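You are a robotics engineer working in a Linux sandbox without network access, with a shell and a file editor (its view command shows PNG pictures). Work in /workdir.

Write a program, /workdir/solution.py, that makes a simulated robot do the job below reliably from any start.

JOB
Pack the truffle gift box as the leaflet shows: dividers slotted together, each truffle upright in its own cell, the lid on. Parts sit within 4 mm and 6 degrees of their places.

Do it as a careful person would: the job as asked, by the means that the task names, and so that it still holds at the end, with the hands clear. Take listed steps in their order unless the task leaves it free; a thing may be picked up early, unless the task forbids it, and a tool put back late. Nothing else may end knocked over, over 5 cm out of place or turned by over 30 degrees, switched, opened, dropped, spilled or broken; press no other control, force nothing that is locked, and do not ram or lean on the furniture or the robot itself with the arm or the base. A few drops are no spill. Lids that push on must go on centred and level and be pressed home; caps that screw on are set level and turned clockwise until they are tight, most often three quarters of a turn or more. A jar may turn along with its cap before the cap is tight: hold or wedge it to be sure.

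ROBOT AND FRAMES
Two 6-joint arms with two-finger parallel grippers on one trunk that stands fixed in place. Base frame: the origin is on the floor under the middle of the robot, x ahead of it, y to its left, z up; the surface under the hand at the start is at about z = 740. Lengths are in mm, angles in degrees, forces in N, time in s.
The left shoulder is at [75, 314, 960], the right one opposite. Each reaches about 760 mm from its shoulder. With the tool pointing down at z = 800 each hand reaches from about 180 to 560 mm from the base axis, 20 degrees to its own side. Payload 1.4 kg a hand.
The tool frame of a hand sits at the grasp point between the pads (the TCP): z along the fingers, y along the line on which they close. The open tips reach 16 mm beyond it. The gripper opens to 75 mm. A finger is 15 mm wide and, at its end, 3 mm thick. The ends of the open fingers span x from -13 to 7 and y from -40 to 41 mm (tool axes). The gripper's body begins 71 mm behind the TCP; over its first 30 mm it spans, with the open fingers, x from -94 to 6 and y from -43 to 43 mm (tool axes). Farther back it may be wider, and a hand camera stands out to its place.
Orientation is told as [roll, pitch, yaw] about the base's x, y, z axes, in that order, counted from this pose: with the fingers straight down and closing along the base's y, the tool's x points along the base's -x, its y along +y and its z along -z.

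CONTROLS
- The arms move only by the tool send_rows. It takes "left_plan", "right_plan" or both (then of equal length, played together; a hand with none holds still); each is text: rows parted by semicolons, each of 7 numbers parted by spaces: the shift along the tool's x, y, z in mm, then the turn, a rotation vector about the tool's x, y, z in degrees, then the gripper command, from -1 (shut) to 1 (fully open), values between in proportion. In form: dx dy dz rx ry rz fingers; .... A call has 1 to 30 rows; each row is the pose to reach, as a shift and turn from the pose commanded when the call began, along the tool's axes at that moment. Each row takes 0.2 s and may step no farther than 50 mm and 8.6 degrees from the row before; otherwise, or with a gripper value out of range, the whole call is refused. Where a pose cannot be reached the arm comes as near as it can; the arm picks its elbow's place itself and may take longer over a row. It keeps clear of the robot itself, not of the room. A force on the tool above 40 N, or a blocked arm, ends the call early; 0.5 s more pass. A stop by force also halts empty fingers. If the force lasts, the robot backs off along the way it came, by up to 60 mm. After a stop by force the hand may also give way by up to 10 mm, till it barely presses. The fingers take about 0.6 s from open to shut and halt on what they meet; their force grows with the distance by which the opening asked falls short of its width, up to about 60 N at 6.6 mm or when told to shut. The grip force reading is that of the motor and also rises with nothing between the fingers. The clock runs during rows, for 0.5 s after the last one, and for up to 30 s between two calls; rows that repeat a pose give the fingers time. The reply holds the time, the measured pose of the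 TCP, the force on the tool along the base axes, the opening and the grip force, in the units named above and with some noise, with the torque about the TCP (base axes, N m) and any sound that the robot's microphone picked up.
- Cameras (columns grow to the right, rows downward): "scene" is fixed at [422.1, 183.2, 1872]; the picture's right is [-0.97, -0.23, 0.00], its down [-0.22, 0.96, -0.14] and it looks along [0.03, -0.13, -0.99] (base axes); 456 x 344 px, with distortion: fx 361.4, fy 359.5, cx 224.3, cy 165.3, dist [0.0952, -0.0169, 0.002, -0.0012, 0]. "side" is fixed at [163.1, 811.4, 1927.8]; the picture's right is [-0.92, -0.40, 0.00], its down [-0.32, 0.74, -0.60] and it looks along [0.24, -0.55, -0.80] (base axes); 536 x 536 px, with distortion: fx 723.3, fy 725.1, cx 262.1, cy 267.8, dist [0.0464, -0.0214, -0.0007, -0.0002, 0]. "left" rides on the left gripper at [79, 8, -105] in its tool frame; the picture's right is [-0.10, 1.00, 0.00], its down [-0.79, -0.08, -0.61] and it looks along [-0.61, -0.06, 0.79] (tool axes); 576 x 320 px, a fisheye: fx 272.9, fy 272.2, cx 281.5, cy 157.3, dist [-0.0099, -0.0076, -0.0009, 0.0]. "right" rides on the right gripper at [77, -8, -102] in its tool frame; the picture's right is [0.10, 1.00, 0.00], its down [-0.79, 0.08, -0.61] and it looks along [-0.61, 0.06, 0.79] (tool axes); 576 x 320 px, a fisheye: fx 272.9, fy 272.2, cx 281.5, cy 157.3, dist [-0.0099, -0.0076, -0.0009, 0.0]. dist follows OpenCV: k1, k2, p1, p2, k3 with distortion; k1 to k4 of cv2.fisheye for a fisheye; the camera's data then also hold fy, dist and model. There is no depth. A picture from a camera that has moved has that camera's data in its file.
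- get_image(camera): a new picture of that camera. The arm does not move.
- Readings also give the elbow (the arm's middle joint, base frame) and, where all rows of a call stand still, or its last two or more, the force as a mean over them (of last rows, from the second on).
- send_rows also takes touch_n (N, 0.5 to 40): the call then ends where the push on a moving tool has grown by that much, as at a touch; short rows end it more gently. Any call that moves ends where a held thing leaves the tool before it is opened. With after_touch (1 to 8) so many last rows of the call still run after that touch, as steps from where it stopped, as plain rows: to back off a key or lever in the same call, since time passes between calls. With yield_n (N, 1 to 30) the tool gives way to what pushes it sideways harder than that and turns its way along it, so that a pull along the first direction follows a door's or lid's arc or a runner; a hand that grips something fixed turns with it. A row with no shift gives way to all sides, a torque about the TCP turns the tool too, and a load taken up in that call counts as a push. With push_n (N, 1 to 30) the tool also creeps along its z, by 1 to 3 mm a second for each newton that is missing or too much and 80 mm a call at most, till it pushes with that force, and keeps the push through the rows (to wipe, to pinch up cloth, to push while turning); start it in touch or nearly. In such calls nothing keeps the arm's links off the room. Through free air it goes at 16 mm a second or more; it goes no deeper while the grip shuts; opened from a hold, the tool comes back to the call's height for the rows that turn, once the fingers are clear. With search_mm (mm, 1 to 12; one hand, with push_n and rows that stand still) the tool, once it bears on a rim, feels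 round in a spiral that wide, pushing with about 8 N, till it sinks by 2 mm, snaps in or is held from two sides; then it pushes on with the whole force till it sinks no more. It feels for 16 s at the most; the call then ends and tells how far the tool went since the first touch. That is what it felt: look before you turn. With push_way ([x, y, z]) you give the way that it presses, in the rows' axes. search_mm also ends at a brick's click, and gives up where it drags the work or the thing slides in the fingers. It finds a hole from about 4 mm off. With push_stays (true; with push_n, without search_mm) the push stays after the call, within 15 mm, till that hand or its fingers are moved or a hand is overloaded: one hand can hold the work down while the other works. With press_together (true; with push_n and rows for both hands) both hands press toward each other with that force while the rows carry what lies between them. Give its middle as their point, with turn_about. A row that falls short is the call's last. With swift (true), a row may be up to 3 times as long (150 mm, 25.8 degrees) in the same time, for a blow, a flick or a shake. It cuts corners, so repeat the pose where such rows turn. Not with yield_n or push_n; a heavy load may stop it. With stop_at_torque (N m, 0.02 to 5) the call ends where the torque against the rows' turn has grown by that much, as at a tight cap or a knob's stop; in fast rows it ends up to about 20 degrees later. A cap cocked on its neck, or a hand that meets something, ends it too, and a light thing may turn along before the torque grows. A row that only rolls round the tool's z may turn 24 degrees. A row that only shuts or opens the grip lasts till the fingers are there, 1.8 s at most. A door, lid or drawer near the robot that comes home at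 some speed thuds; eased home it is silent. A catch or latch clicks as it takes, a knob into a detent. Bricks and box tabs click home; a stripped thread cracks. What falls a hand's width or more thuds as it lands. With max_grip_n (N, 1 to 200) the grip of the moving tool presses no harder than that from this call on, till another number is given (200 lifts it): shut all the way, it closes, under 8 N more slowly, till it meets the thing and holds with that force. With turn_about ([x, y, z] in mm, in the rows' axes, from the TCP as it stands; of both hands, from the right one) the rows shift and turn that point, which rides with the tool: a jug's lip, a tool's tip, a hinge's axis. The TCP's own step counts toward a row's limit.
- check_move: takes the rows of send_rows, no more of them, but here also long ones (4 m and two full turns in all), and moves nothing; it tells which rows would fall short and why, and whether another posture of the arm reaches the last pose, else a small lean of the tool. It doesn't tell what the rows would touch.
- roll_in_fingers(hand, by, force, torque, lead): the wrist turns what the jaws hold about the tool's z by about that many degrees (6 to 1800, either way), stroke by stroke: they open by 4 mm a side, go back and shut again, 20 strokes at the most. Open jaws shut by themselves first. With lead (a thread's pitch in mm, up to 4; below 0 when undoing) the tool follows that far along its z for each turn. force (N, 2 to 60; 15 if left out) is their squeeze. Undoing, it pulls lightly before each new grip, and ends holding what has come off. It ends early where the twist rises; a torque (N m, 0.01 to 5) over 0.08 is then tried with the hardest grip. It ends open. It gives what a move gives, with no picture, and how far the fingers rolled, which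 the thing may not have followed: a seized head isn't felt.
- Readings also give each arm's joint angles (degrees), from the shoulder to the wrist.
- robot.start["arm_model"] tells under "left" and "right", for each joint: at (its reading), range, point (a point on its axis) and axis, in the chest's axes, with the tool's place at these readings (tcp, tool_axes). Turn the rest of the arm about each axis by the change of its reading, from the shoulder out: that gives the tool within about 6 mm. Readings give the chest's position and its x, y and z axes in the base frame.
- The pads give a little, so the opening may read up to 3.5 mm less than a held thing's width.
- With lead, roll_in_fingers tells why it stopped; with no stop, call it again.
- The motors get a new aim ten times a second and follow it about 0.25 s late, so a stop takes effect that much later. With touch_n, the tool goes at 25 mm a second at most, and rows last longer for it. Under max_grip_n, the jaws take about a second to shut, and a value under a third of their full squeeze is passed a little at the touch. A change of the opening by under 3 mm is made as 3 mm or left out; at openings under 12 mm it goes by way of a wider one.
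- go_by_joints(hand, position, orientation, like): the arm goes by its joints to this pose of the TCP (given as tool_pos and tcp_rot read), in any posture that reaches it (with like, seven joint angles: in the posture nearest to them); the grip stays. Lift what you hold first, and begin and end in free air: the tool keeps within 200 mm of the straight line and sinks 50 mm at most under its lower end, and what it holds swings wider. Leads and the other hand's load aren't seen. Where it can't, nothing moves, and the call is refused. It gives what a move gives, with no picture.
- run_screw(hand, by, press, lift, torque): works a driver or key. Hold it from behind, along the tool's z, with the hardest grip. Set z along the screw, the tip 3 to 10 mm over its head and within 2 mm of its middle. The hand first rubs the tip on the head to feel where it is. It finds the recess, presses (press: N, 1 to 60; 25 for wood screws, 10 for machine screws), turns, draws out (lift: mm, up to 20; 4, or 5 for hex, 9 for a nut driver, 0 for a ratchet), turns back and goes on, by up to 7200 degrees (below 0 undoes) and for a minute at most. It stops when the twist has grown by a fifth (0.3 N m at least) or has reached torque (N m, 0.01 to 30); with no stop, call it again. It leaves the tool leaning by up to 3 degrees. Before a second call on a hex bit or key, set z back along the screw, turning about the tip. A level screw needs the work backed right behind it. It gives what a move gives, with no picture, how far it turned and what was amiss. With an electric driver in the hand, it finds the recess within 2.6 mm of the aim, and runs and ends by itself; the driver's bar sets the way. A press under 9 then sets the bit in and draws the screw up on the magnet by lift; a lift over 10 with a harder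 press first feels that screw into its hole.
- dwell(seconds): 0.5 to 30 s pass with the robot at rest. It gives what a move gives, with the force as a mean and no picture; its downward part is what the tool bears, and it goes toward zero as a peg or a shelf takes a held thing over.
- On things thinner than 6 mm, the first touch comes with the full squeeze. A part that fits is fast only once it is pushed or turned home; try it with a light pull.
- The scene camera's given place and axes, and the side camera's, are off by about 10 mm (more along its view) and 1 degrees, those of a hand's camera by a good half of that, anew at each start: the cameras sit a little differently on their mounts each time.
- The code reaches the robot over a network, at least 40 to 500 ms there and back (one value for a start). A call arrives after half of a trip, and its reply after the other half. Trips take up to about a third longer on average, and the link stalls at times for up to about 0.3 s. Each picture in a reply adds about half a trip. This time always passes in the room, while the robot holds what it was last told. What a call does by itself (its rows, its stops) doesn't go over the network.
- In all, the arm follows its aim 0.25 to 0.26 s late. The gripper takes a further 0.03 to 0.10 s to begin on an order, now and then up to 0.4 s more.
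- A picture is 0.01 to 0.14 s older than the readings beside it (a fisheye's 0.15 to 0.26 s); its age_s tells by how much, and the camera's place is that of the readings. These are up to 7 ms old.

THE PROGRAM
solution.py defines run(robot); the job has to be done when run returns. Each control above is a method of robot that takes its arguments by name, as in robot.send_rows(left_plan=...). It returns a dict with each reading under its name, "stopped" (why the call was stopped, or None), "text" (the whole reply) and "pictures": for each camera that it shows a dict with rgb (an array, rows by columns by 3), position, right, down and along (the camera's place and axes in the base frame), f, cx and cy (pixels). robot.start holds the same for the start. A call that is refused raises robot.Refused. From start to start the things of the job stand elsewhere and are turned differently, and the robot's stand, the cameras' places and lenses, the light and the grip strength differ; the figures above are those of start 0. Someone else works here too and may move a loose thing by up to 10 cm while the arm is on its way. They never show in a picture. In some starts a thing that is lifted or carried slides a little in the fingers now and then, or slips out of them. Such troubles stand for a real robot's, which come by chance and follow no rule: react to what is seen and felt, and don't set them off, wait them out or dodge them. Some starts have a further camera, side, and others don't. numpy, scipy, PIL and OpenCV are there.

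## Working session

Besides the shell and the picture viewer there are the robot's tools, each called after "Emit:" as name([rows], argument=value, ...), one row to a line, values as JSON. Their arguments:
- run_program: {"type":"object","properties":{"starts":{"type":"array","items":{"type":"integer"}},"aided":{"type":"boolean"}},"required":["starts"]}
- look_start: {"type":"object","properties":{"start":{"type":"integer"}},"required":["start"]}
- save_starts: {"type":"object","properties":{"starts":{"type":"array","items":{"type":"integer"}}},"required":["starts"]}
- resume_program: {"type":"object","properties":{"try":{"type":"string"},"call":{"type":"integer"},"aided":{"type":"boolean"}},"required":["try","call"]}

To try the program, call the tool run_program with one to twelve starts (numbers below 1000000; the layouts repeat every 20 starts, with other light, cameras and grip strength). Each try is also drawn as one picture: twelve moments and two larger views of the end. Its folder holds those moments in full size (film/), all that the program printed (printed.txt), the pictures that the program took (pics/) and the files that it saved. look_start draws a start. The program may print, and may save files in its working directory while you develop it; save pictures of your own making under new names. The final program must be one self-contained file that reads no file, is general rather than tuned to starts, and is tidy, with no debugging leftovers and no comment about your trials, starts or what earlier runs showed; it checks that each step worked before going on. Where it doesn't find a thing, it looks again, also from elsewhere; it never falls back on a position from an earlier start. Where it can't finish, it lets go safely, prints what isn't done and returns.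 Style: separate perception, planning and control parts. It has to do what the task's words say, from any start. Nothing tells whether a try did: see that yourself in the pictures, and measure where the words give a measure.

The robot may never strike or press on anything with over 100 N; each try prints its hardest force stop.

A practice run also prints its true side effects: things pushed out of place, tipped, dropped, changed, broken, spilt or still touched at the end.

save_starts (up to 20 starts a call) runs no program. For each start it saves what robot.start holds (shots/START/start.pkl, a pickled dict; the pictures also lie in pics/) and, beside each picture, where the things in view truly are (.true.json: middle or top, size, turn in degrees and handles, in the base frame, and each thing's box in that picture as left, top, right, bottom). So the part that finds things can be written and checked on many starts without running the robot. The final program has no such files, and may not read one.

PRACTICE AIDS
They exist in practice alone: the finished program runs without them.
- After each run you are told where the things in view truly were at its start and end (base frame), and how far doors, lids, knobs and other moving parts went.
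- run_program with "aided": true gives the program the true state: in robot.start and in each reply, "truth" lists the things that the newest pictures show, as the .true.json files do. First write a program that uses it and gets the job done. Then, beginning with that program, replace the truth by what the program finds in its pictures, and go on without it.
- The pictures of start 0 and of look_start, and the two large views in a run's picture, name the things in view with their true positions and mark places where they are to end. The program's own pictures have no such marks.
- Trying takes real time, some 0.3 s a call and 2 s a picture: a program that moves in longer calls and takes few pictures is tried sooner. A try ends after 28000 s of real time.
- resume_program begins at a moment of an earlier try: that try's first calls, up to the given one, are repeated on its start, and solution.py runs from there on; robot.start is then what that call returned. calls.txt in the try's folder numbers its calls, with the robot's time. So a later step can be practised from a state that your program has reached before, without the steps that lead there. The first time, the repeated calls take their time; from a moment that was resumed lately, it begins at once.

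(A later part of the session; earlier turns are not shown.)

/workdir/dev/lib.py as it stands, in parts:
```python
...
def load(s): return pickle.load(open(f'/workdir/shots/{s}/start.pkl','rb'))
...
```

View /tmp/a.png

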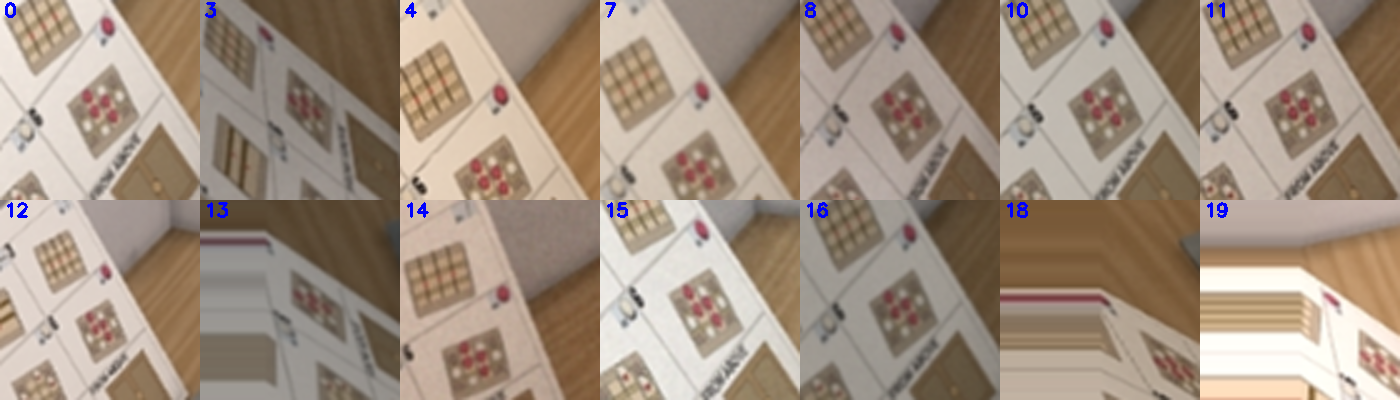

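```bash
cd /workdir; cat > dev/endcheck.py <<'E'
import sys,glob,pickle,numpy as np
for r in sorted(sum((glob.glob(f'/workdir/runs/{a}*') for a in sys.argv[1:]),[])):
    T=pickle.load(open(r+'/log.pkl','rb'))[-1]['truth']; b=next(t for t in T if 'box' in t['name'])
    P=[t for t in T if 'truffle' in t['name']]
    if any(t['centre'][2]>761 for t in P): continue
    p=np.array([t['centre'][:2] for t in P])-b['centre'][:2]
    def errs(yaw):
        a=np.radians(yaw); q=p@np.array([[np.cos(a),-np.sin(a)],[np.sin(a),np.cos(a)]])
        return np.hypot(q[:,0]-(np.floor(q[:,0]/42)+.5)*42,q[:,1]-np.round(q[:,1]/42)*42)
    print(r[-3:],errs(b['yaw']).round(1),'tilt',max(t['tilt'] for t in T),b['centre'],b['yaw'])
E
python dev/endcheck.py 031 034; grep -hE " (inspect|centred) " runs/031*/notes.txt | cut -c11-135
```

```text
108 [1.  2.2 1.  2.2 2.2 1.4 2.2 0.  1.  1. ] tilt 0 [400.0, 23.0, 759.0] -90.0
113 [1.9 1.8 2.6 0.5 2.3 1.8 1.5 1.  0.6 0.6] tilt 0 [413.0, 19.0, 759.0] -88.0
114 [1.7 1.4 1.8 1.3 0.9 1.6 2.1 2.  0.6 1.4] tilt 2 [418.0, 14.0, 759.0] -88.0
116 [0.5 2.8 3.7 2.9 0.9 1.5 0.2 0.8 1.9 0.9] tilt 1 [409.0, 17.0, 759.0] -88.0
117 [3.2 0.9 1.9 1.3 0.9 1.5 1.  1.1 0.5 1.7] tilt 1 [407.0, 18.0, 759.0] -88.0
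118 [3.1 1.7 2.2 1.9 1.4 1.3 1.5 3.1 1.8 1.4] tilt 0 [400.0, 33.0, 759.0] -91.0
119 [1.  1.  2.  1.  2.  1.4 1.  1.4 2.8 1. ] tilt 2 [407.0, 22.0, 759.0] -90.0
108 [0.6 0.5 0.5 1.3 0.9 0.6 2.1 1.1 0.9 1.6] tilt 0 [407.0, 20.0, 759.0] -92.0
inspect -0.7,-0.2 -0.7,-0.3 -0.6,-0.7 -0.8,-0.4 +0.5,-0.4 +1.4,+0.5 +1.0,-0.2 -1.4,-1.4 +0.9,+0.1 +0.2,-0.2 -1.4,-1.8 -0.7,-0
inspect +0.4,-0.3 -2.6,-3.1 -1.1,+0.9 -0.9,+0.9 -0.8,-0.2 +1.8,+0.6 -0.4,-1.9 -0.6,+1.2 -0.8,+0.2 -0.4,-0.2 -0.0,-1.1 +0.9,-1
centred [-3.06 -1.07] [(451, 86, 760, -95, 0)]
inspect +0.5,-0.5 -2.9,-1.4 -1.5,+0.7 -0.9,+0.9 -0.9,-0.3 +1.8,+0.6 -0.5,-2.0 -0.7,+1.2 -1.0,+0.2 -0.4,-0.1 -0.0,-1.2 +0.4,-1
centred [-1.91 -0.46] [(452, 85, 760, -103, 0)]
inspect +0.3,-0.4 -2.3,-0.5 -1.0,+0.8 -0.9,+0.8 -0.9,-0.3 +1.8,+0.6 -0.4,-2.0 -0.7,+1.2 -0.9,+0.2 -0.5,-0.1 -0.0,-1.3 +0.5,-1
inspect -0.7,-0.4 +0.2,-1.1 -0.9,+0.2 +1.5,+0.5 -1.5,+0.2 +1.7,-0.1 +1.3,-0.1 -0.3,+1.1 +0.6,+0.8 +1.9,-0.1 +0.1,-0.4 +0.8,+0
inspect -0.4,+1.6 -2.8,-4.5 -0.3,+1.6 -0.8,+0.7 +0.5,+0.0 -0.2,-0.0 -1.2,-0.5 -0.8,+0.3 -1.4,-0.0 -0.7,-0.4 +0.0,+0.3 -1.4,+0
centred [-3.33  0.13] [(448, 84, 760, -95, 0)]
inspect -0.4,+1.8 -2.9,-0.1 -0.5,+1.6 -0.9,+0.5 +0.5,+0.0 -0.2,-0.0 -1.3,-0.5 -0.7,+0.2 -1.4,+0.0 -0.7,-0.4 +0.0,+0.4 -1.1,+0
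inspect +0.0,-0.8 -1.1,-2.3 -0.4,+0.6 -0.3,+2.2 +0.3,+0.1 +1.1,-0.2 +1.3,+0.1 -0.5,+0.7 -0.9,-0.3 -0.1,-0.2 -2.4,-2.7 -0.3,-0
centred [-2.5   0.93] [(449, 42, 760, -103, 0)]
inspect -0.1,-0.7 -1.0,-2.3 -0.5,+0.5 -0.1,+2.4 +0.5,+0.1 +1.2,-0.3 +1.3,-0.0 -0.5,+0.7 -0.9,-0.4 -0.1,-0.1 -2.4,+0.4 -0.6,-0
inspect -1.1,-1.1 -0.2,-2.5 +1.6,-0.4 -0.2,-0.2 -1.2,-1.0 +1.3,-0.0 +1.0,-0.1 +0.2,+0.4 +0.2,-0.1 +0.8,-0.8 +0.9,+0.5 +0.3,-0
inspect -1.3,+0.0 +0.0,-1.0 +0.4,+0.5 +0.0,+2.6 -0.9,-0.5 +0.6,+0.2 +0.8,-0.2 +1.7,+2.5 -0.3,+0.2 -0.3,-0.8 +1.4,+0.4 +1.4,+1
centred [1.78 0.62] [(449, 3, 760, -108, 0)]
inspect -1.3,+0.0 +0.4,-0.8 +0.2,+0.5 +0.2,+2.6 -0.9,-0.4 +0.7,+0.3 +0.8,-0.3 +1.5,+0.6 -0.2,+0.3 -0.2,-0.8 +1.4,+0.4 +1.4,+2
```

```bash
cd /workdir; wc -l src/*.py; cat dev/mk.sh; cat dev/final.py; cat dev/ed.py; awk 'length>125{print FILENAME":"FNR": "$0}' src/*.py
```

```text
     8 src/05_head.py
   113 src/10_geom.py
    38 src/20_kin.py
   266 src/25_shapes.py
   164 src/30_view.py
   112 src/35_fit.py
    49 src/40_find.py
   195 src/45_eye.py
   175 src/50_survey.py
   200 src/55_plan.py
   193 src/60_arm.py
   483 src/70_skills.py
   229 src/80_job.py
  2225 total
cd /workdir; cat src/*.py dev/dbg.py dev/$1.py > solution.py; python -c "import ast;ast.parse(open('solution.py').read())"
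"""builds the final solution.py: src without the dev hooks"""
import ast,glob
s=''.join(open(f).read() for f in sorted(glob.glob('/workdir/src/*.py')))
drop=set()
for n in ast.walk(ast.parse(s)):
    if isinstance(n,ast.Expr) and isinstance(n.value,ast.Call) and getattr(n.value.func,'id','') in('note','checkpoint'):
        drop|=set(range(n.lineno,n.end_lineno+1))
s=''.join(l for k,l in enumerate(s.splitlines(True),1) if k not in drop)
ast.parse(s); assert 'truth' not in s and 'note(' not in s and 'open(' not in s
open('/workdir/solution.py','w').write(s); print(len(s),'bytes',s.count('\n'),'lines; longest',max(map(len,s.splitlines())))

def sub(f,a,b):
    f='/workdir/'+f; s=open(f).read(); assert s.count(a)==1,(f,a,s.count(a)); open(f,'w').write(s.replace(a,b))
def cut(f,a,b,new):
    f='/workdir/'+f; s=open(f).read(); i=s.index(a); j=s.index(b,i) if b else len(s); open(f,'w').write(s[:i]+new+s[j:])
src/25_shapes.py:117:                     edges += Edges.line([(end, middle + 1.6 * side, h) for h in (BOX_WALL + 2, RIB_TOP - 3)], 3, (0, side, 0))
src/25_shapes.py:127:         self.stretches = stops = np.sort([*whole[0]] + [slot + side for slot in slots for side in (-2.5, 2.5)]).reshape(-1, 2)
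src/25_shapes.py:169:         return sum((Edges.line([side * across + (0, 0, z) for z in (KNOB_FOOT, KNOB_TOP - 3)], 2) for side in (1, -1)), self.edges)
src/30_view.py:144:             maps = np.maximum.reduce([maps[:, i:i + self.height - 1:2, j:j + self.width - 1:2] for i in (0, 1) for j in (0, 1)])
src/40_find.py:46:     found = {"left": best(trays, 0.55, lambda T: T[1, 3] > 100), "right": best(trays, 0.55, lambda T: T[1, 3] < -100), "lid": lid}
src/45_eye.py:65:             return Fit([(view.suited_to(thing.shape), visible_edges([(thing.shape, T)], view.pose[:3, 3], others).moved(inverse(T)),
src/50_survey.py:8:              "cup": (0.15, -0.13, -1.4), "pale wood": (0.17, -0.26, -0.3), "wood": (0.25, -0.45, -0.4), "gold": (0.25, -1.0, -0.5)}
src/50_survey.py:23:     return np.stack(np.meshgrid(*(np.arange(-half, half, GRID_STEP) for half in (half_length, half_width)), [z]), -1)[:, :, 0]
src/55_plan.py:127:     return [(shape, T) for shape, T in parts if not isinstance(shape, Truffle) or np.linalg.norm((T - goal)[:3, 3]) > TRUFFLE_RADIUS]
src/55_plan.py:160:             options.append((left + away / 20 + abs(pitch - 20) / 20 + abs(roll) / 6 - 3 * room - 30 * min(room, 0), yaw, pitch, roll, last))
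src/55_plan.py:176:     return inverse(tray.pose) @ max(spots, key=lambda T: min(clearance(apply(T, points), others), 14) - apart(T, tray.pose) / 100)
src/70_skills.py:106:     arm.move(shift(6) @ card_grip(flat_pose(*arm.pose[:2, 3], start[2, 3], heading(start)), depth=18), step=10, touching=True)
src/70_skills.py:379:     note("out", difference(arm.eye.hand_in(see_box(arm, box, keep=False)), tool), arm.force, truth("truffle", box.pose @ cell))
src/80_job.py:119:                      if thing.kind == kind and thing.shape not in TOPPLED and np.linalg.norm((thing.place - place)[:3, 3]) < 12), None)
```

```bash
cd /workdir; grep -n "tilt(\|deviation\|covariance\|cost" src/*.py | head -40; grep -n "TOLERANCE" src/*.py; cat dev/dbg.py | head -80
```

```text
src/10_geom.py:96:def tilt(T):
src/35_fit.py:7:    view's camera frame. spread holds the prior standard deviations of x round zero;
src/35_fit.py:15:        self.covariance = np.diag(self.spread ** 2)
src/35_fit.py:95:        self.covariance = np.linalg.inv(information)
src/35_fit.py:111:    def deviation(self):
src/35_fit.py:112:        return np.sqrt(np.diag(self.covariance))
src/45_eye.py:162:        note("in_hand", fit.support, fit.x, fit.deviation, fit=fit)
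src/55_plan.py:163:    cost, *angles, last = min(options)
src/55_plan.py:164:    note("righting", float(cost), angles, last)
src/70_skills.py:413:    note("knob", difference(hand, grip), tilt(grip))
src/55_plan.py:8:TOLERANCE = 3.0                               # a truffle that is seen farther off is centred anew
src/80_job.py:192:            askew = [(truffle, place) for truffle, place in parts if apart(truffle.place, place) > TOLERANCE]


import pickle, time
np.set_printoptions(precision=2, suppress=True, linewidth=200)
NOTES = open('notes.txt', 'w'); LOG = []; T0 = time.time(); STATE = {'n': 0, 'truth': None, 'pic': None}


def note(tag, *args, fit=None):
    print('%4d %4.0f %s' % (STATE['n'], time.time() - T0, tag), *['%.2f' % a if isinstance(a, float) else a for a in args], flush=True, file=NOTES)
    if fit is not None and fit.sights:
        im = cv2.resize(fit.sights[0][0].rgb[..., ::-1], None, fx=2, fy=2, interpolation=cv2.INTER_CUBIC)
        for (view, _, _), (at, _), shown, good in zip(fit.sights, fit._outlines(fit.x), fit.shown, fit.matched):
            if view.rgb is not fit.sights[0][0].rgb: continue
            for u, g in zip(at[shown], good[shown]):
                x, y = np.rint(u * 2 + .5).astype(int); im[y:y + 2, x:x + 2] = (0, 255, 0) if g else (0, 0, 255)
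        STATE['k'] = STATE.get('k', 0) + 1
        cv2.imwrite('fit_%03d_%03d_%s.jpg' % (STATE['n'], STATE['k'], tag), im[::-1, ::-1], [1, 93, cv2.IMWRITE_JPEG_SAMPLING_FACTOR, cv2.IMWRITE_JPEG_SAMPLING_FACTOR_444])


class Spy:
    def __init__(s, robot): s.robot = robot; s.start = robot.start; s.Refused = robot.Refused; s.last = robot.start

    def __getattr__(s, name):
        def call(**kw):
            STATE['n'] += 1
            r = getattr(s.robot, name)(**kw)
            if r.get('truth'): STATE['truth'] = r['truth']
            if name == 'get_image':
                LOG.append(dict(n=STATE['n'], cam=kw['camera'], pic=r['pictures'][kw['camera']], truth=r.get('truth'),
                                read={k: v for k, v in s.last.items() if k not in ('pictures', 'truth', 'text')},
                                state={k: copy.deepcopy(f()) for k, f in WATCH.items()}))
            else: s.last = r
            return r
        return call


WATCH = {}; MOVES = []
for _k, _s in enumerate(TOPPLED): globals()['TOPPLED_%d' % _k] = _s
del _s


def tell(site): return [(t.kind[:3],*(site.pose@t.place)[:3,3].round().astype(int).tolist())+(('az%d'%np.degrees(np.arctan2(*(site.pose[:3,:3]@t.shape.axis)[1::-1])),) if t.shape in TOPPLED else ()) for t in site.things if t.shape not in SEATED.values()]


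_look = Eye.look
def look(self, site, spreads=(NEAR, FAR), covers=(), **kw):
    names = {id(v): k for k, v in globals().items() if isinstance(v, Shape)}; load = self.arm.load
    info = dict(shape=names[id(site.shape)], pose=site.pose, things=[(t.kind, names[id(t.shape)], t.place) for t in site.things],
                held=[(names[id(load.shape)], load.held)] if load else [], covers=[(names[id(s)], T) for s, T in covers], spreads=spreads)
    view = _look(self, site, spreads, covers, **kw)
    info['result'] = view.pose if view else None; LOG[-1]['look'] = info
    return view
Eye.look = look


def watch(eyes):
    for h, e in eyes.items():
        WATCH[h] = lambda e=e: dict(mount=e.mount, pose=e.arm.pose, offsets=e.arm.offsets, drift=e.arm.drift, lean=e.arm.lean)


def checkpoint(job):
    save(job, '%02d' % len(job.steps)); note('step', job.steps[0][0])


def run(robot):
    try: main(Spy(robot))
    except Trouble as e: print('TROUBLE', e)
    finally: pickle.dump(LOG, open('log.pkl', 'wb'))


def save(job, name):
    """checkpoint for resume_program"""
    robot = job.robot
    class P(pickle.Pickler):
        def persistent_id(s, o):
            if o is robot: return 'robot'
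            if isinstance(o, Shape): return next(k for k, v in globals().items() if v is o)
            if isinstance(o, (type, type(save))) and globals().get(o.__name__) is o: return o.__name__
            if isinstance(o, dict) and 'pictures' in o: return 'reply'
    steps, job.steps = job.steps, len(job.steps)
```

```bash
cd /workdir; cat src/05_head.py src/55_plan.py src/60_arm.py
```

```text
"""Packs the truffle gift box: five dividers, twelve truffles, the lid.

The fixed cameras tell roughly where the box, the lid and the trays are. All fine
work goes by the hand cameras: edge models of the parts are fitted to their
pictures, which also corrects the errors of the arms' own readings.

Parts: geometry, models, perception, planning, control (arm, skills, job).
"""


# ======================================================================
# Planning
# ======================================================================

WORK_PLACE = (400.0, 10.0)
TOLERANCE = 3.0                               # a truffle that is seen farther off is centred anew
CLEAR = BOX_SIZE[2] + 36                      # a carried card's foot above the table
HOVER = RIB_TOP + 2.5                         # the same, just before it meets a slot
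IN_CELL = 2 * TRUFFLE_RADIUS + 1.5            # an opening that frees a truffle and still fits a cell
AROUND = 46.0                                 # an opening that goes round a free-standing truffle
PITCHES = (20, 0, 38, -22)                    # the last two have the camera or the gripper's body just over the box
RELEASE = (1.2, 0.0, 5.5)                     # where a truffle is let go: high, so that the open fingers don't wedge
IN_PLANE = np.array([1, 0, 1, 0, 1, 0])        # how a card can move between the pads
WINDOW = (RIB_TOP + BOX_SIZE[2]) / 2          # between the dividers' tops and the box's rim

# Places from which to look at the box: ahead, aside, height, yaw.
INTO_CELLS = [(-20, 45, 100, -30), (-20, -45, 100, 30)]
ROUND_BOX = [(-110, -60, 150, 35), (-170, 40, 130, -15), (40, 0, 130, 0)] + INTO_CELLS

# The leaflet: the parts in their order, as (kind, place in the box's frame).
PATTERN = {"carob": [(1.5, 1), (-1.5, 1), (1.5, -1), (-1.5, -1)],
           "coconut": [(1.5, 0), (-1.5, 0), (0.5, 1), (-0.5, -1)],
           "raspberry": [(0.5, 0), (-0.5, 0), (-0.5, 1), (0.5, -1)]}
DIVIDERS = ([("long divider", flat_pose(0, v * CELL, BOX_WALL, 0)) for v in (0.5, -0.5)]
            + [("short divider", flat_pose(u * CELL, 0, BOX_WALL, 90)) for u in (0, 1, -1)])
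TRUFFLES = [(kind, flat_pose(u * CELL, v * CELL, BOX_WALL, 90 if v else 0)) for kind in PATTERN for u, v in PATTERN[kind]]


def parking_pose(side):
    return tool_pose((280, 310 * side, TABLE_Z + 130))


def at_work_place(box, within, turned):
    return np.hypot(*(box.pose[:2, 3] - WORK_PLACE)) < within and abs(wrap(heading(box.pose) - 90, 180)) < turned


def bearing(arm, T):
    x, y = T[:2, 3] - arm.chain.root[:2]
    return np.degrees(np.arctan2(y, x))


def facing(T, direction):
    """The pose of a thing that is alike end for end, with its x axis as near to the direction as can be."""
    return T @ turn(z=180) if abs(wrap(heading(T) - direction)) > 90 else T


def facing_on(site, place, direction):
    return inverse(site.pose) @ facing(site.pose @ place, direction)


def tips_at(point, yaw=0.0, pitch=0.0, roll=0.0):
    """The tool pose that has its fingertips at the point."""
    return tool_pose(point, yaw, pitch, roll) @ shift(z=-FINGERTIP)


def least_lean(arm, make, most=45):
    """Of the poses make(angle), that with the least angle which the arm reaches."""
    return next((make(angle) for angle in range(0, most, 2) if arm.reaches(make(angle))), make(most))


def viewpoint(arm, site, ahead, aside, height, yaw=0.0, pitch=10.0):
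    """A tool pose near the site, told as the arm faces it."""
    frame = flat_pose(*site.pose[:2, 3], TABLE_Z, bearing(arm, site.pose))
    return least_lean(arm, lambda more: frame @ tool_pose((ahead, aside, height), yaw, pitch + more))


def watching_pose(arm, box):
    """Beside the box, clear of the other hand."""
    x, y = box.pose[:2, 3]
    return tool_pose((x - 10, y + 185 * arm.side, TABLE_Z + 125), -25 * arm.side, 16)


def wall_grip(arm, end, depth):
    """The tool pose that pinches the box's wall at this end, in that end's frame."""
    wall = (BOX_SIZE[0] - BOX_WALL / 2, 0, BOX_SIZE[2] - depth)
    return inverse(end) @ least_lean(arm, lambda pitch: end @ tips_at(wall, -90 * arm.side, 18 + pitch))


def card_grip(card, along=0.0, depth=9.0, pitch=0.0, roll=0.0):
    """The tool pose whose fingers straddle a standing card's top."""
    return card @ shift(along, 0, CARD_HEIGHT - depth / 2) @ tips_at((0, 0, 0), 0, pitch, roll) @ shift(z=depth / 2)


def card_pinch(shape):
    """How a card is held, in its own frame; the end next to the camera stays in view."""
    return card_grip(np.eye(4), -24) if shape is LONG_DIVIDER else card_grip(np.eye(4), pitch=12)


def card_rest(shape, place):
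    """Where a card can be stood askew in the box, to make it level in the fingers."""
    if shape is LONG_DIVIDER:
        return place @ turn(z=24)
    way = 1 if place[:2, 3] @ place[:2, 1] < 1 else -1
    return flat_pose(0, 0, BOX_WALL + CARD_HEIGHT, heading(place) + 45 * way)


def centred(held, point):
    """A thing's pose in the tool frame once the fingers have shut on this point of it."""
    return shift(y=-apply(held, point)[1]) @ held


def at_height(T, z):
    return shift(z=z - T[2, 3]) @ T


def truffle_grip(cell):
    """How a truffle is held for this cell, in its own frame: the hand leans clear of the walls."""
    u, v = cell[:2, 3]
    corner = abs(u) > CELL and abs(v) > CELL / 2
    return tips_at(Truffle.CENTRE, pitch=20, roll=9 * np.sign(cell[:2, 3] @ cell[:2, 1]) * corner) @ shift(z=2.5)


def clearance(points, parts):
    """How far the points stay above the table and off these parts, (shape, pose) each."""
    gaps = [points[..., 2].min(-1) - TABLE_Z]
    for shape, T in parts:
        local = apply(inverse(T), points)
        gaps += [np.maximum(low - local, local - high).max(-1).min(-1) for low, high in shape.blocks]
    return np.min(gaps, 0)


def obstacles(sites, goal):
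    """The sites and all on them but the truffle at the goal, which two of them may list."""
    parts = [(shape, site.pose @ T) for site in sites for shape, T in [(site.shape, np.eye(4))] + site.parts()]
    return [(shape, T) for shape, T in parts if not isinstance(shape, Truffle) or np.linalg.norm((T - goal)[:3, 3]) > TRUFFLE_RADIUS]


def facing_arm(arm, T):
    return flat_pose(*T[:3, 3], bearing(arm, T))


def is_ready(arm, tray, truffle, box):
    """Whether a truffle stands upright on the tray, with room for the fingers."""
    T = facing_arm(arm, tray.pose @ truffle.place)
    room = clearance(apply(T @ stray_grip(0, 20), hand_points(AROUND)), obstacles([tray, box], T))
    note("room", float(room))
    return truffle.shape is TRUFFLE and truffle.place[2, 3] > 1 and room > 1


def stray_grip(yaw, pitch, roll=0.0):
    return tips_at(Truffle.CENTRE, yaw, pitch, roll) @ shift(z=4)


def righting_grips(arm, T, axis, parts):
    """How to take a truffle that lies at T with its top along the axis, and how to hold it when it is set down.

    The hand stands it up by changing its own pitch; what tilt is left, the cup's flat foot takes out.
    """
    def tilt_left(grip, pitch):
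        return np.degrees(np.arccos(np.clip(rotate(stray_grip(0, pitch) @ inverse(grip), axis)[2], -1, 1)))

    options, points = [], hand_points(AROUND - 4)
    for yaw, pitch, roll in product(range(0, 360, 15), PITCHES, (0, -12, 12)):
        grip, away = stray_grip(yaw, pitch, roll), abs(wrap(heading(T) + yaw - bearing(arm, T)))
        if away < 110 and arm.reaches(T @ grip) and arm.reaches(shift(z=60) @ T @ grip):
            left, last = min((max(tilt_left(grip, last), 15) + abs(last - 20) / 20, last) for last in PITCHES)
            room = min(clearance(apply(T @ grip, points), parts), 6)
            options.append((left + away / 20 + abs(pitch - 20) / 20 + abs(roll) / 6 - 3 * room - 30 * min(room, 0), yaw, pitch, roll, last))
    if not options:
        raise Trouble("can't reach a stray truffle")
    cost, *angles, last = min(options)
    note("righting", float(cost), angles, last)
    return stray_grip(*angles), stray_grip(0, last)


def free_spot(arm, tray, grip, parts):
    """A place on the tray where the hand can set a truffle down with this grip."""
    spots = [facing_arm(arm, tray.pose @ pose(point)) for point in tray_grid(-30)[::8, ::8].reshape(-1, 3)]
    points = np.vstack([apply(grip, hand_points(AROUND)), Truffle.CENTRE + 25 * ALL_ROUND[:200:5]])
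    spots = [T for T in spots if arm.reaches(T @ grip) and arm.reaches(shift(z=70) @ T @ grip)]
    if not spots:
        raise Trouble("can't reach the " + tray.name)
    others = [(shape, T) for shape, T in parts if shape is not TRAY]
    return inverse(tray.pose) @ max(spots, key=lambda T: min(clearance(apply(T, points), others), 14) - apart(T, tray.pose) / 100)


def centring_pinch(arm, box, truffle, cell):
    """The tool pose, in the box's frame, and the opening at which the closing fingers push a truffle to its cell's middle.

    They close along the larger part of its offset, and stay as high on its top as that offset needs.
    """
    off = truffle.place[:2, 3] - cell[:2, 3]
    frame = facing_on(box, flat_pose(*cell[:3, 3], 90 if abs(off[0]) > abs(off[1]) else 0), -45 * arm.side)
    along, across = off @ frame[:2, :2]
    outward = cell[:2, 3] @ frame[:2, 1]
    roll = 5 * np.sign(outward) * (abs(outward) > 0.75 * CELL)
    half = np.clip(IN_CELL / 2 - 1 - abs(across), 9, 11.3)
    middle, height = Truffle.CENTRE + (along / 2, 0, 0), np.sqrt(TRUFFLE_RADIUS ** 2 - half ** 2)
    tool = least_lean(arm, lambda pitch: box.pose @ frame @ tips_at(middle, 0, pitch, roll) @ shift(z=-height))
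    return inverse(box.pose) @ tool, 2 * half - 1.5


def lid_seat(box):
    return facing_on(box, shift(z=BOX_SIZE[2] - LID_SKIRT), 90)


def knob_grip(lid, pitch):
    return lid @ tips_at((0, 0, (KNOB_FOOT + KNOB_TOP) / 2), -90, pitch) @ shift(z=9)


# ======================================================================
# Control
# ======================================================================

class Trouble(Exception):
    """A step that could not be done."""


class Arm:
    """One arm. Callers give true poses; the readings differ from them by errors that the eye finds."""

    OPEN = 74.8

    def __init__(self, robot, hand):
        self.robot, self.hand = robot, hand
        self.side = 1 if hand == "left" else -1
        self.chain = Kinematics(self.side)
        self.set_errors(np.zeros(3), np.zeros(3))
        self._take(robot.start)
        self.aim = self.read_pose
        self.asked_opening = self.OPEN
        self.eye = Eye(robot, self)
        self.load = self.site = None

    def _take(self, reply):
        turned = Rotation.from_euler("xyz", reply[self.hand + "_tcp_rot"], degrees=True).as_matrix()
        self.read_pose = pose(reply[self.hand + "_tool_pos"], turned @ FINGERS_DOWN)
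        self.opening = reply[self.hand + "_gripper_width"]
        self.force = np.array(reply[self.hand + "_ft_force"])
        self.reply = reply

    def _call(self, control, **arguments):
        try:
            self._take(control(**arguments))
        except self.robot.Refused as refusal:
            raise Trouble("the %s arm refused: %s" % (self.hand, refusal))

    def set_errors(self, wrist, drift):
        self.offsets = np.concatenate([np.zeros(3), wrist])
        self.drift, self.lean = np.array(drift, float), np.eye(3)
        self.corrections = {}

    def attend(self, site):
        """The errors differ with the posture, so each site keeps its own corrections."""
        self.corrections[self.site] = self.drift, self.lean
        self.site = site
        self.drift, self.lean = self.corrections.get(site, (self.drift, self.lean))

    def correct(self, change):
        self.drift = self.drift + change[:3]
        self.lean = rot(change[3:]) @ self.lean

    def true_pose(self, read):
        T = self.chain.forward(self.chain.solve(read)[0] + self.offsets)
        return pose(T[:3, 3] + self.drift, self.lean @ T[:3, :3])

    def joints_for(self, T):
        q, spare = self.chain.solve(pose(T[:3, 3] - self.drift, self.lean.T @ T[:3, :3]))
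        return q - self.offsets, spare

    def reaches(self, T, spare=12.0):
        """Whether the pose leaves the elbow bent, both as it is read and as it truly is."""
        q, left = self.joints_for(T)
        return min(left, self.chain.solve(T)[1]) >= spare and bool(np.all((q > self.chain.LOW) & (q < self.chain.HIGH)))

    @property
    def pose(self):
        return self.true_pose(self.read_pose)

    @property
    def goal(self):
        """Where the tool would be if nothing touched it."""
        return self.true_pose(self.aim)

    def swing_to(self, goal):
        """A long move through free air, by the joints."""
        read = self.chain.forward(self.joints_for(goal)[0])
        angles = Rotation.from_matrix(read[:3, :3] @ FINGERS_DOWN).as_euler("xyz", degrees=True)
        self._call(self.robot.go_by_joints, hand=self.hand, position=read[:3, 3].tolist(), orientation=angles.tolist())
        self.aim = read if np.linalg.norm(difference(read, self.read_pose)) < 10 else self.read_pose

    def _path(self, goals, step):
        """Poses as read, row by row: the tool goes straight while the wrist turns evenly.

        A nearly straight elbow has to bend fast for a small step, which makes the arm sway; there the rows are shorter.
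        """
        here, path, shares = self.goal, [], np.linspace(0, 1, 13)
        for goal in goals:
            start, end = self.joints_for(here)[0], self.joints_for(goal)[0]
            change = difference(goal, here)

            def joints_at(share):
                R = self.true_pose(self.chain.forward(start + share * (end - start)))[:3, :3]
                return self.joints_for(pose(here[:3, 3] + share * change[:3], R))[0]

            turning = max(np.linalg.norm(change[3:]), abs(end[5] + end[0] - start[5] - start[0]))
            plain = max(np.linalg.norm(change[:3]) / step, turning / min(6.0, step / 2.5), 0.5)
            bending = np.abs(np.diff([joints_at(share)[2] for share in shares])) / 10
            rows = np.cumsum([0, *np.maximum(plain * shares[1], bending)])
            ends = np.linspace(0, rows[-1], int(np.ceil(rows[-1])) + 1)[1:]
            path += [self.chain.forward(joints_at(share)) for share in np.interp(ends, rows, shares)]
            here = goal
        return path

    def move(self, *goals, step=35.0, opening=None, rest=2, touching=False, **options):
        """Goes through the goals; touching tells that the hand may end short of them.

        A move that ends in free air also corrects the estimate of where the motors aim.
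        """
        path = self._path(goals, step) or [self.aim]
        path += [path[-1]] * rest
        if opening is not None:
            self.asked_opening = opening
        while path:
            part, path = path[:28], path[28:]
            fingers = np.clip(2 * self.asked_opening / self.OPEN - 1, -1, 1)
            rows = [" ".join("%.3f" % v for v in (*untwist(inverse(self.aim) @ T), fingers)) for T in part]
            self._call(self.robot.send_rows, **{self.hand + "_plan": "; ".join(rows)}, **options)
            self.aim = part[-1]
            miss = difference(self.read_pose, self.aim)
            note("move", self.hand, self.pose[:3, 3], miss, self.force, self.opening, self.reply["stopped"])
            if self.reply["stopped"]:
                self.aim = self.read_pose
                if "left the tool" in self.reply["stopped"]:
                    self.load = None
                raise Trouble("the %s arm was stopped: %s" % (self.hand, self.reply["stopped"]))
        if goals and not touching:
            if miss[2] > 3 and self.force[2] > 9:
                raise Trouble("the %s hand came down on something" % self.hand)
            short = np.linalg.norm(miss[:3])
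            self.aim = displaced(self.aim, miss * (0.5 if short < 6 else 1.0))
            if short > 25:
                raise Trouble("the %s arm doesn't get there" % self.hand)

    def settle(self, goal, within=0.7, tries=4):
        """Goes to the goal and works off what the joints' friction leaves."""
        for _ in range(tries):
            self.move(goal, step=15.0, rest=1)
            miss = difference(self.pose, goal)
            if np.linalg.norm(miss[:3]) < within and np.linalg.norm(miss[3:]) < 0.6 * within:
                break

    def rise(self, by, **options):
        self.move(shift(z=by) @ self.goal, **options)

    def steered_to(self, goal):
        """Where to aim so that the tool gets to the goal, if it trails its aim as it does now."""
        return goal @ inverse(self.pose) @ self.goal

    def sink(self, most):
        """Goes on down in short steps till something bears the tool."""
        free = np.clip(self.force[2], 0.5, 2.5)
        for _ in range(int(most / 3)):
            self.rise(-3, touching=True)
            if self.force[2] > free + 3:
                break

    def fingers(self, opening, rest=3, **options):
        self.move(opening=opening, rest=rest, **options)

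    def grip(self, site, thing, force):
        """Shuts the fingers on a thing of the site."""
        self.fingers(0, rest=7, max_grip_n=force)
        site.things = [other for other in site.things if other is not thing]
        self.load, thing.source = thing, site

    def let_go(self, opening):
        self.fingers(opening)
        self.load = None

    def park(self):
        """Goes up and back to the arm's own side, unless it is there."""
        here, goal = self.goal, parking_pose(self.side)
        if np.linalg.norm(difference(self.pose, goal)) > 20:
            self.move(at_height(here, max(here[2, 3], TABLE_Z + 110)), goal)

    def see(self, site, *spreads, **options):
        """Finds the site. A look that fails or corrects the hand by much is repeated: the arm may have swayed."""
        for _ in range(2):
            before = self.pose
            view = self.eye.look(site, spreads or (NEAR, FAR), **options)
            change = difference(self.pose, before)
            if view and abs(change[2]) < 4.5 and np.linalg.norm(change[3:]) < 1.3:
                break
        if not view:
            raise Trouble("lost sight of the " + site.name)
        return view

    def carrying_to(self, place):
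        """The tool pose that has the load at this place."""
        return place @ inverse(self.load.held)
```

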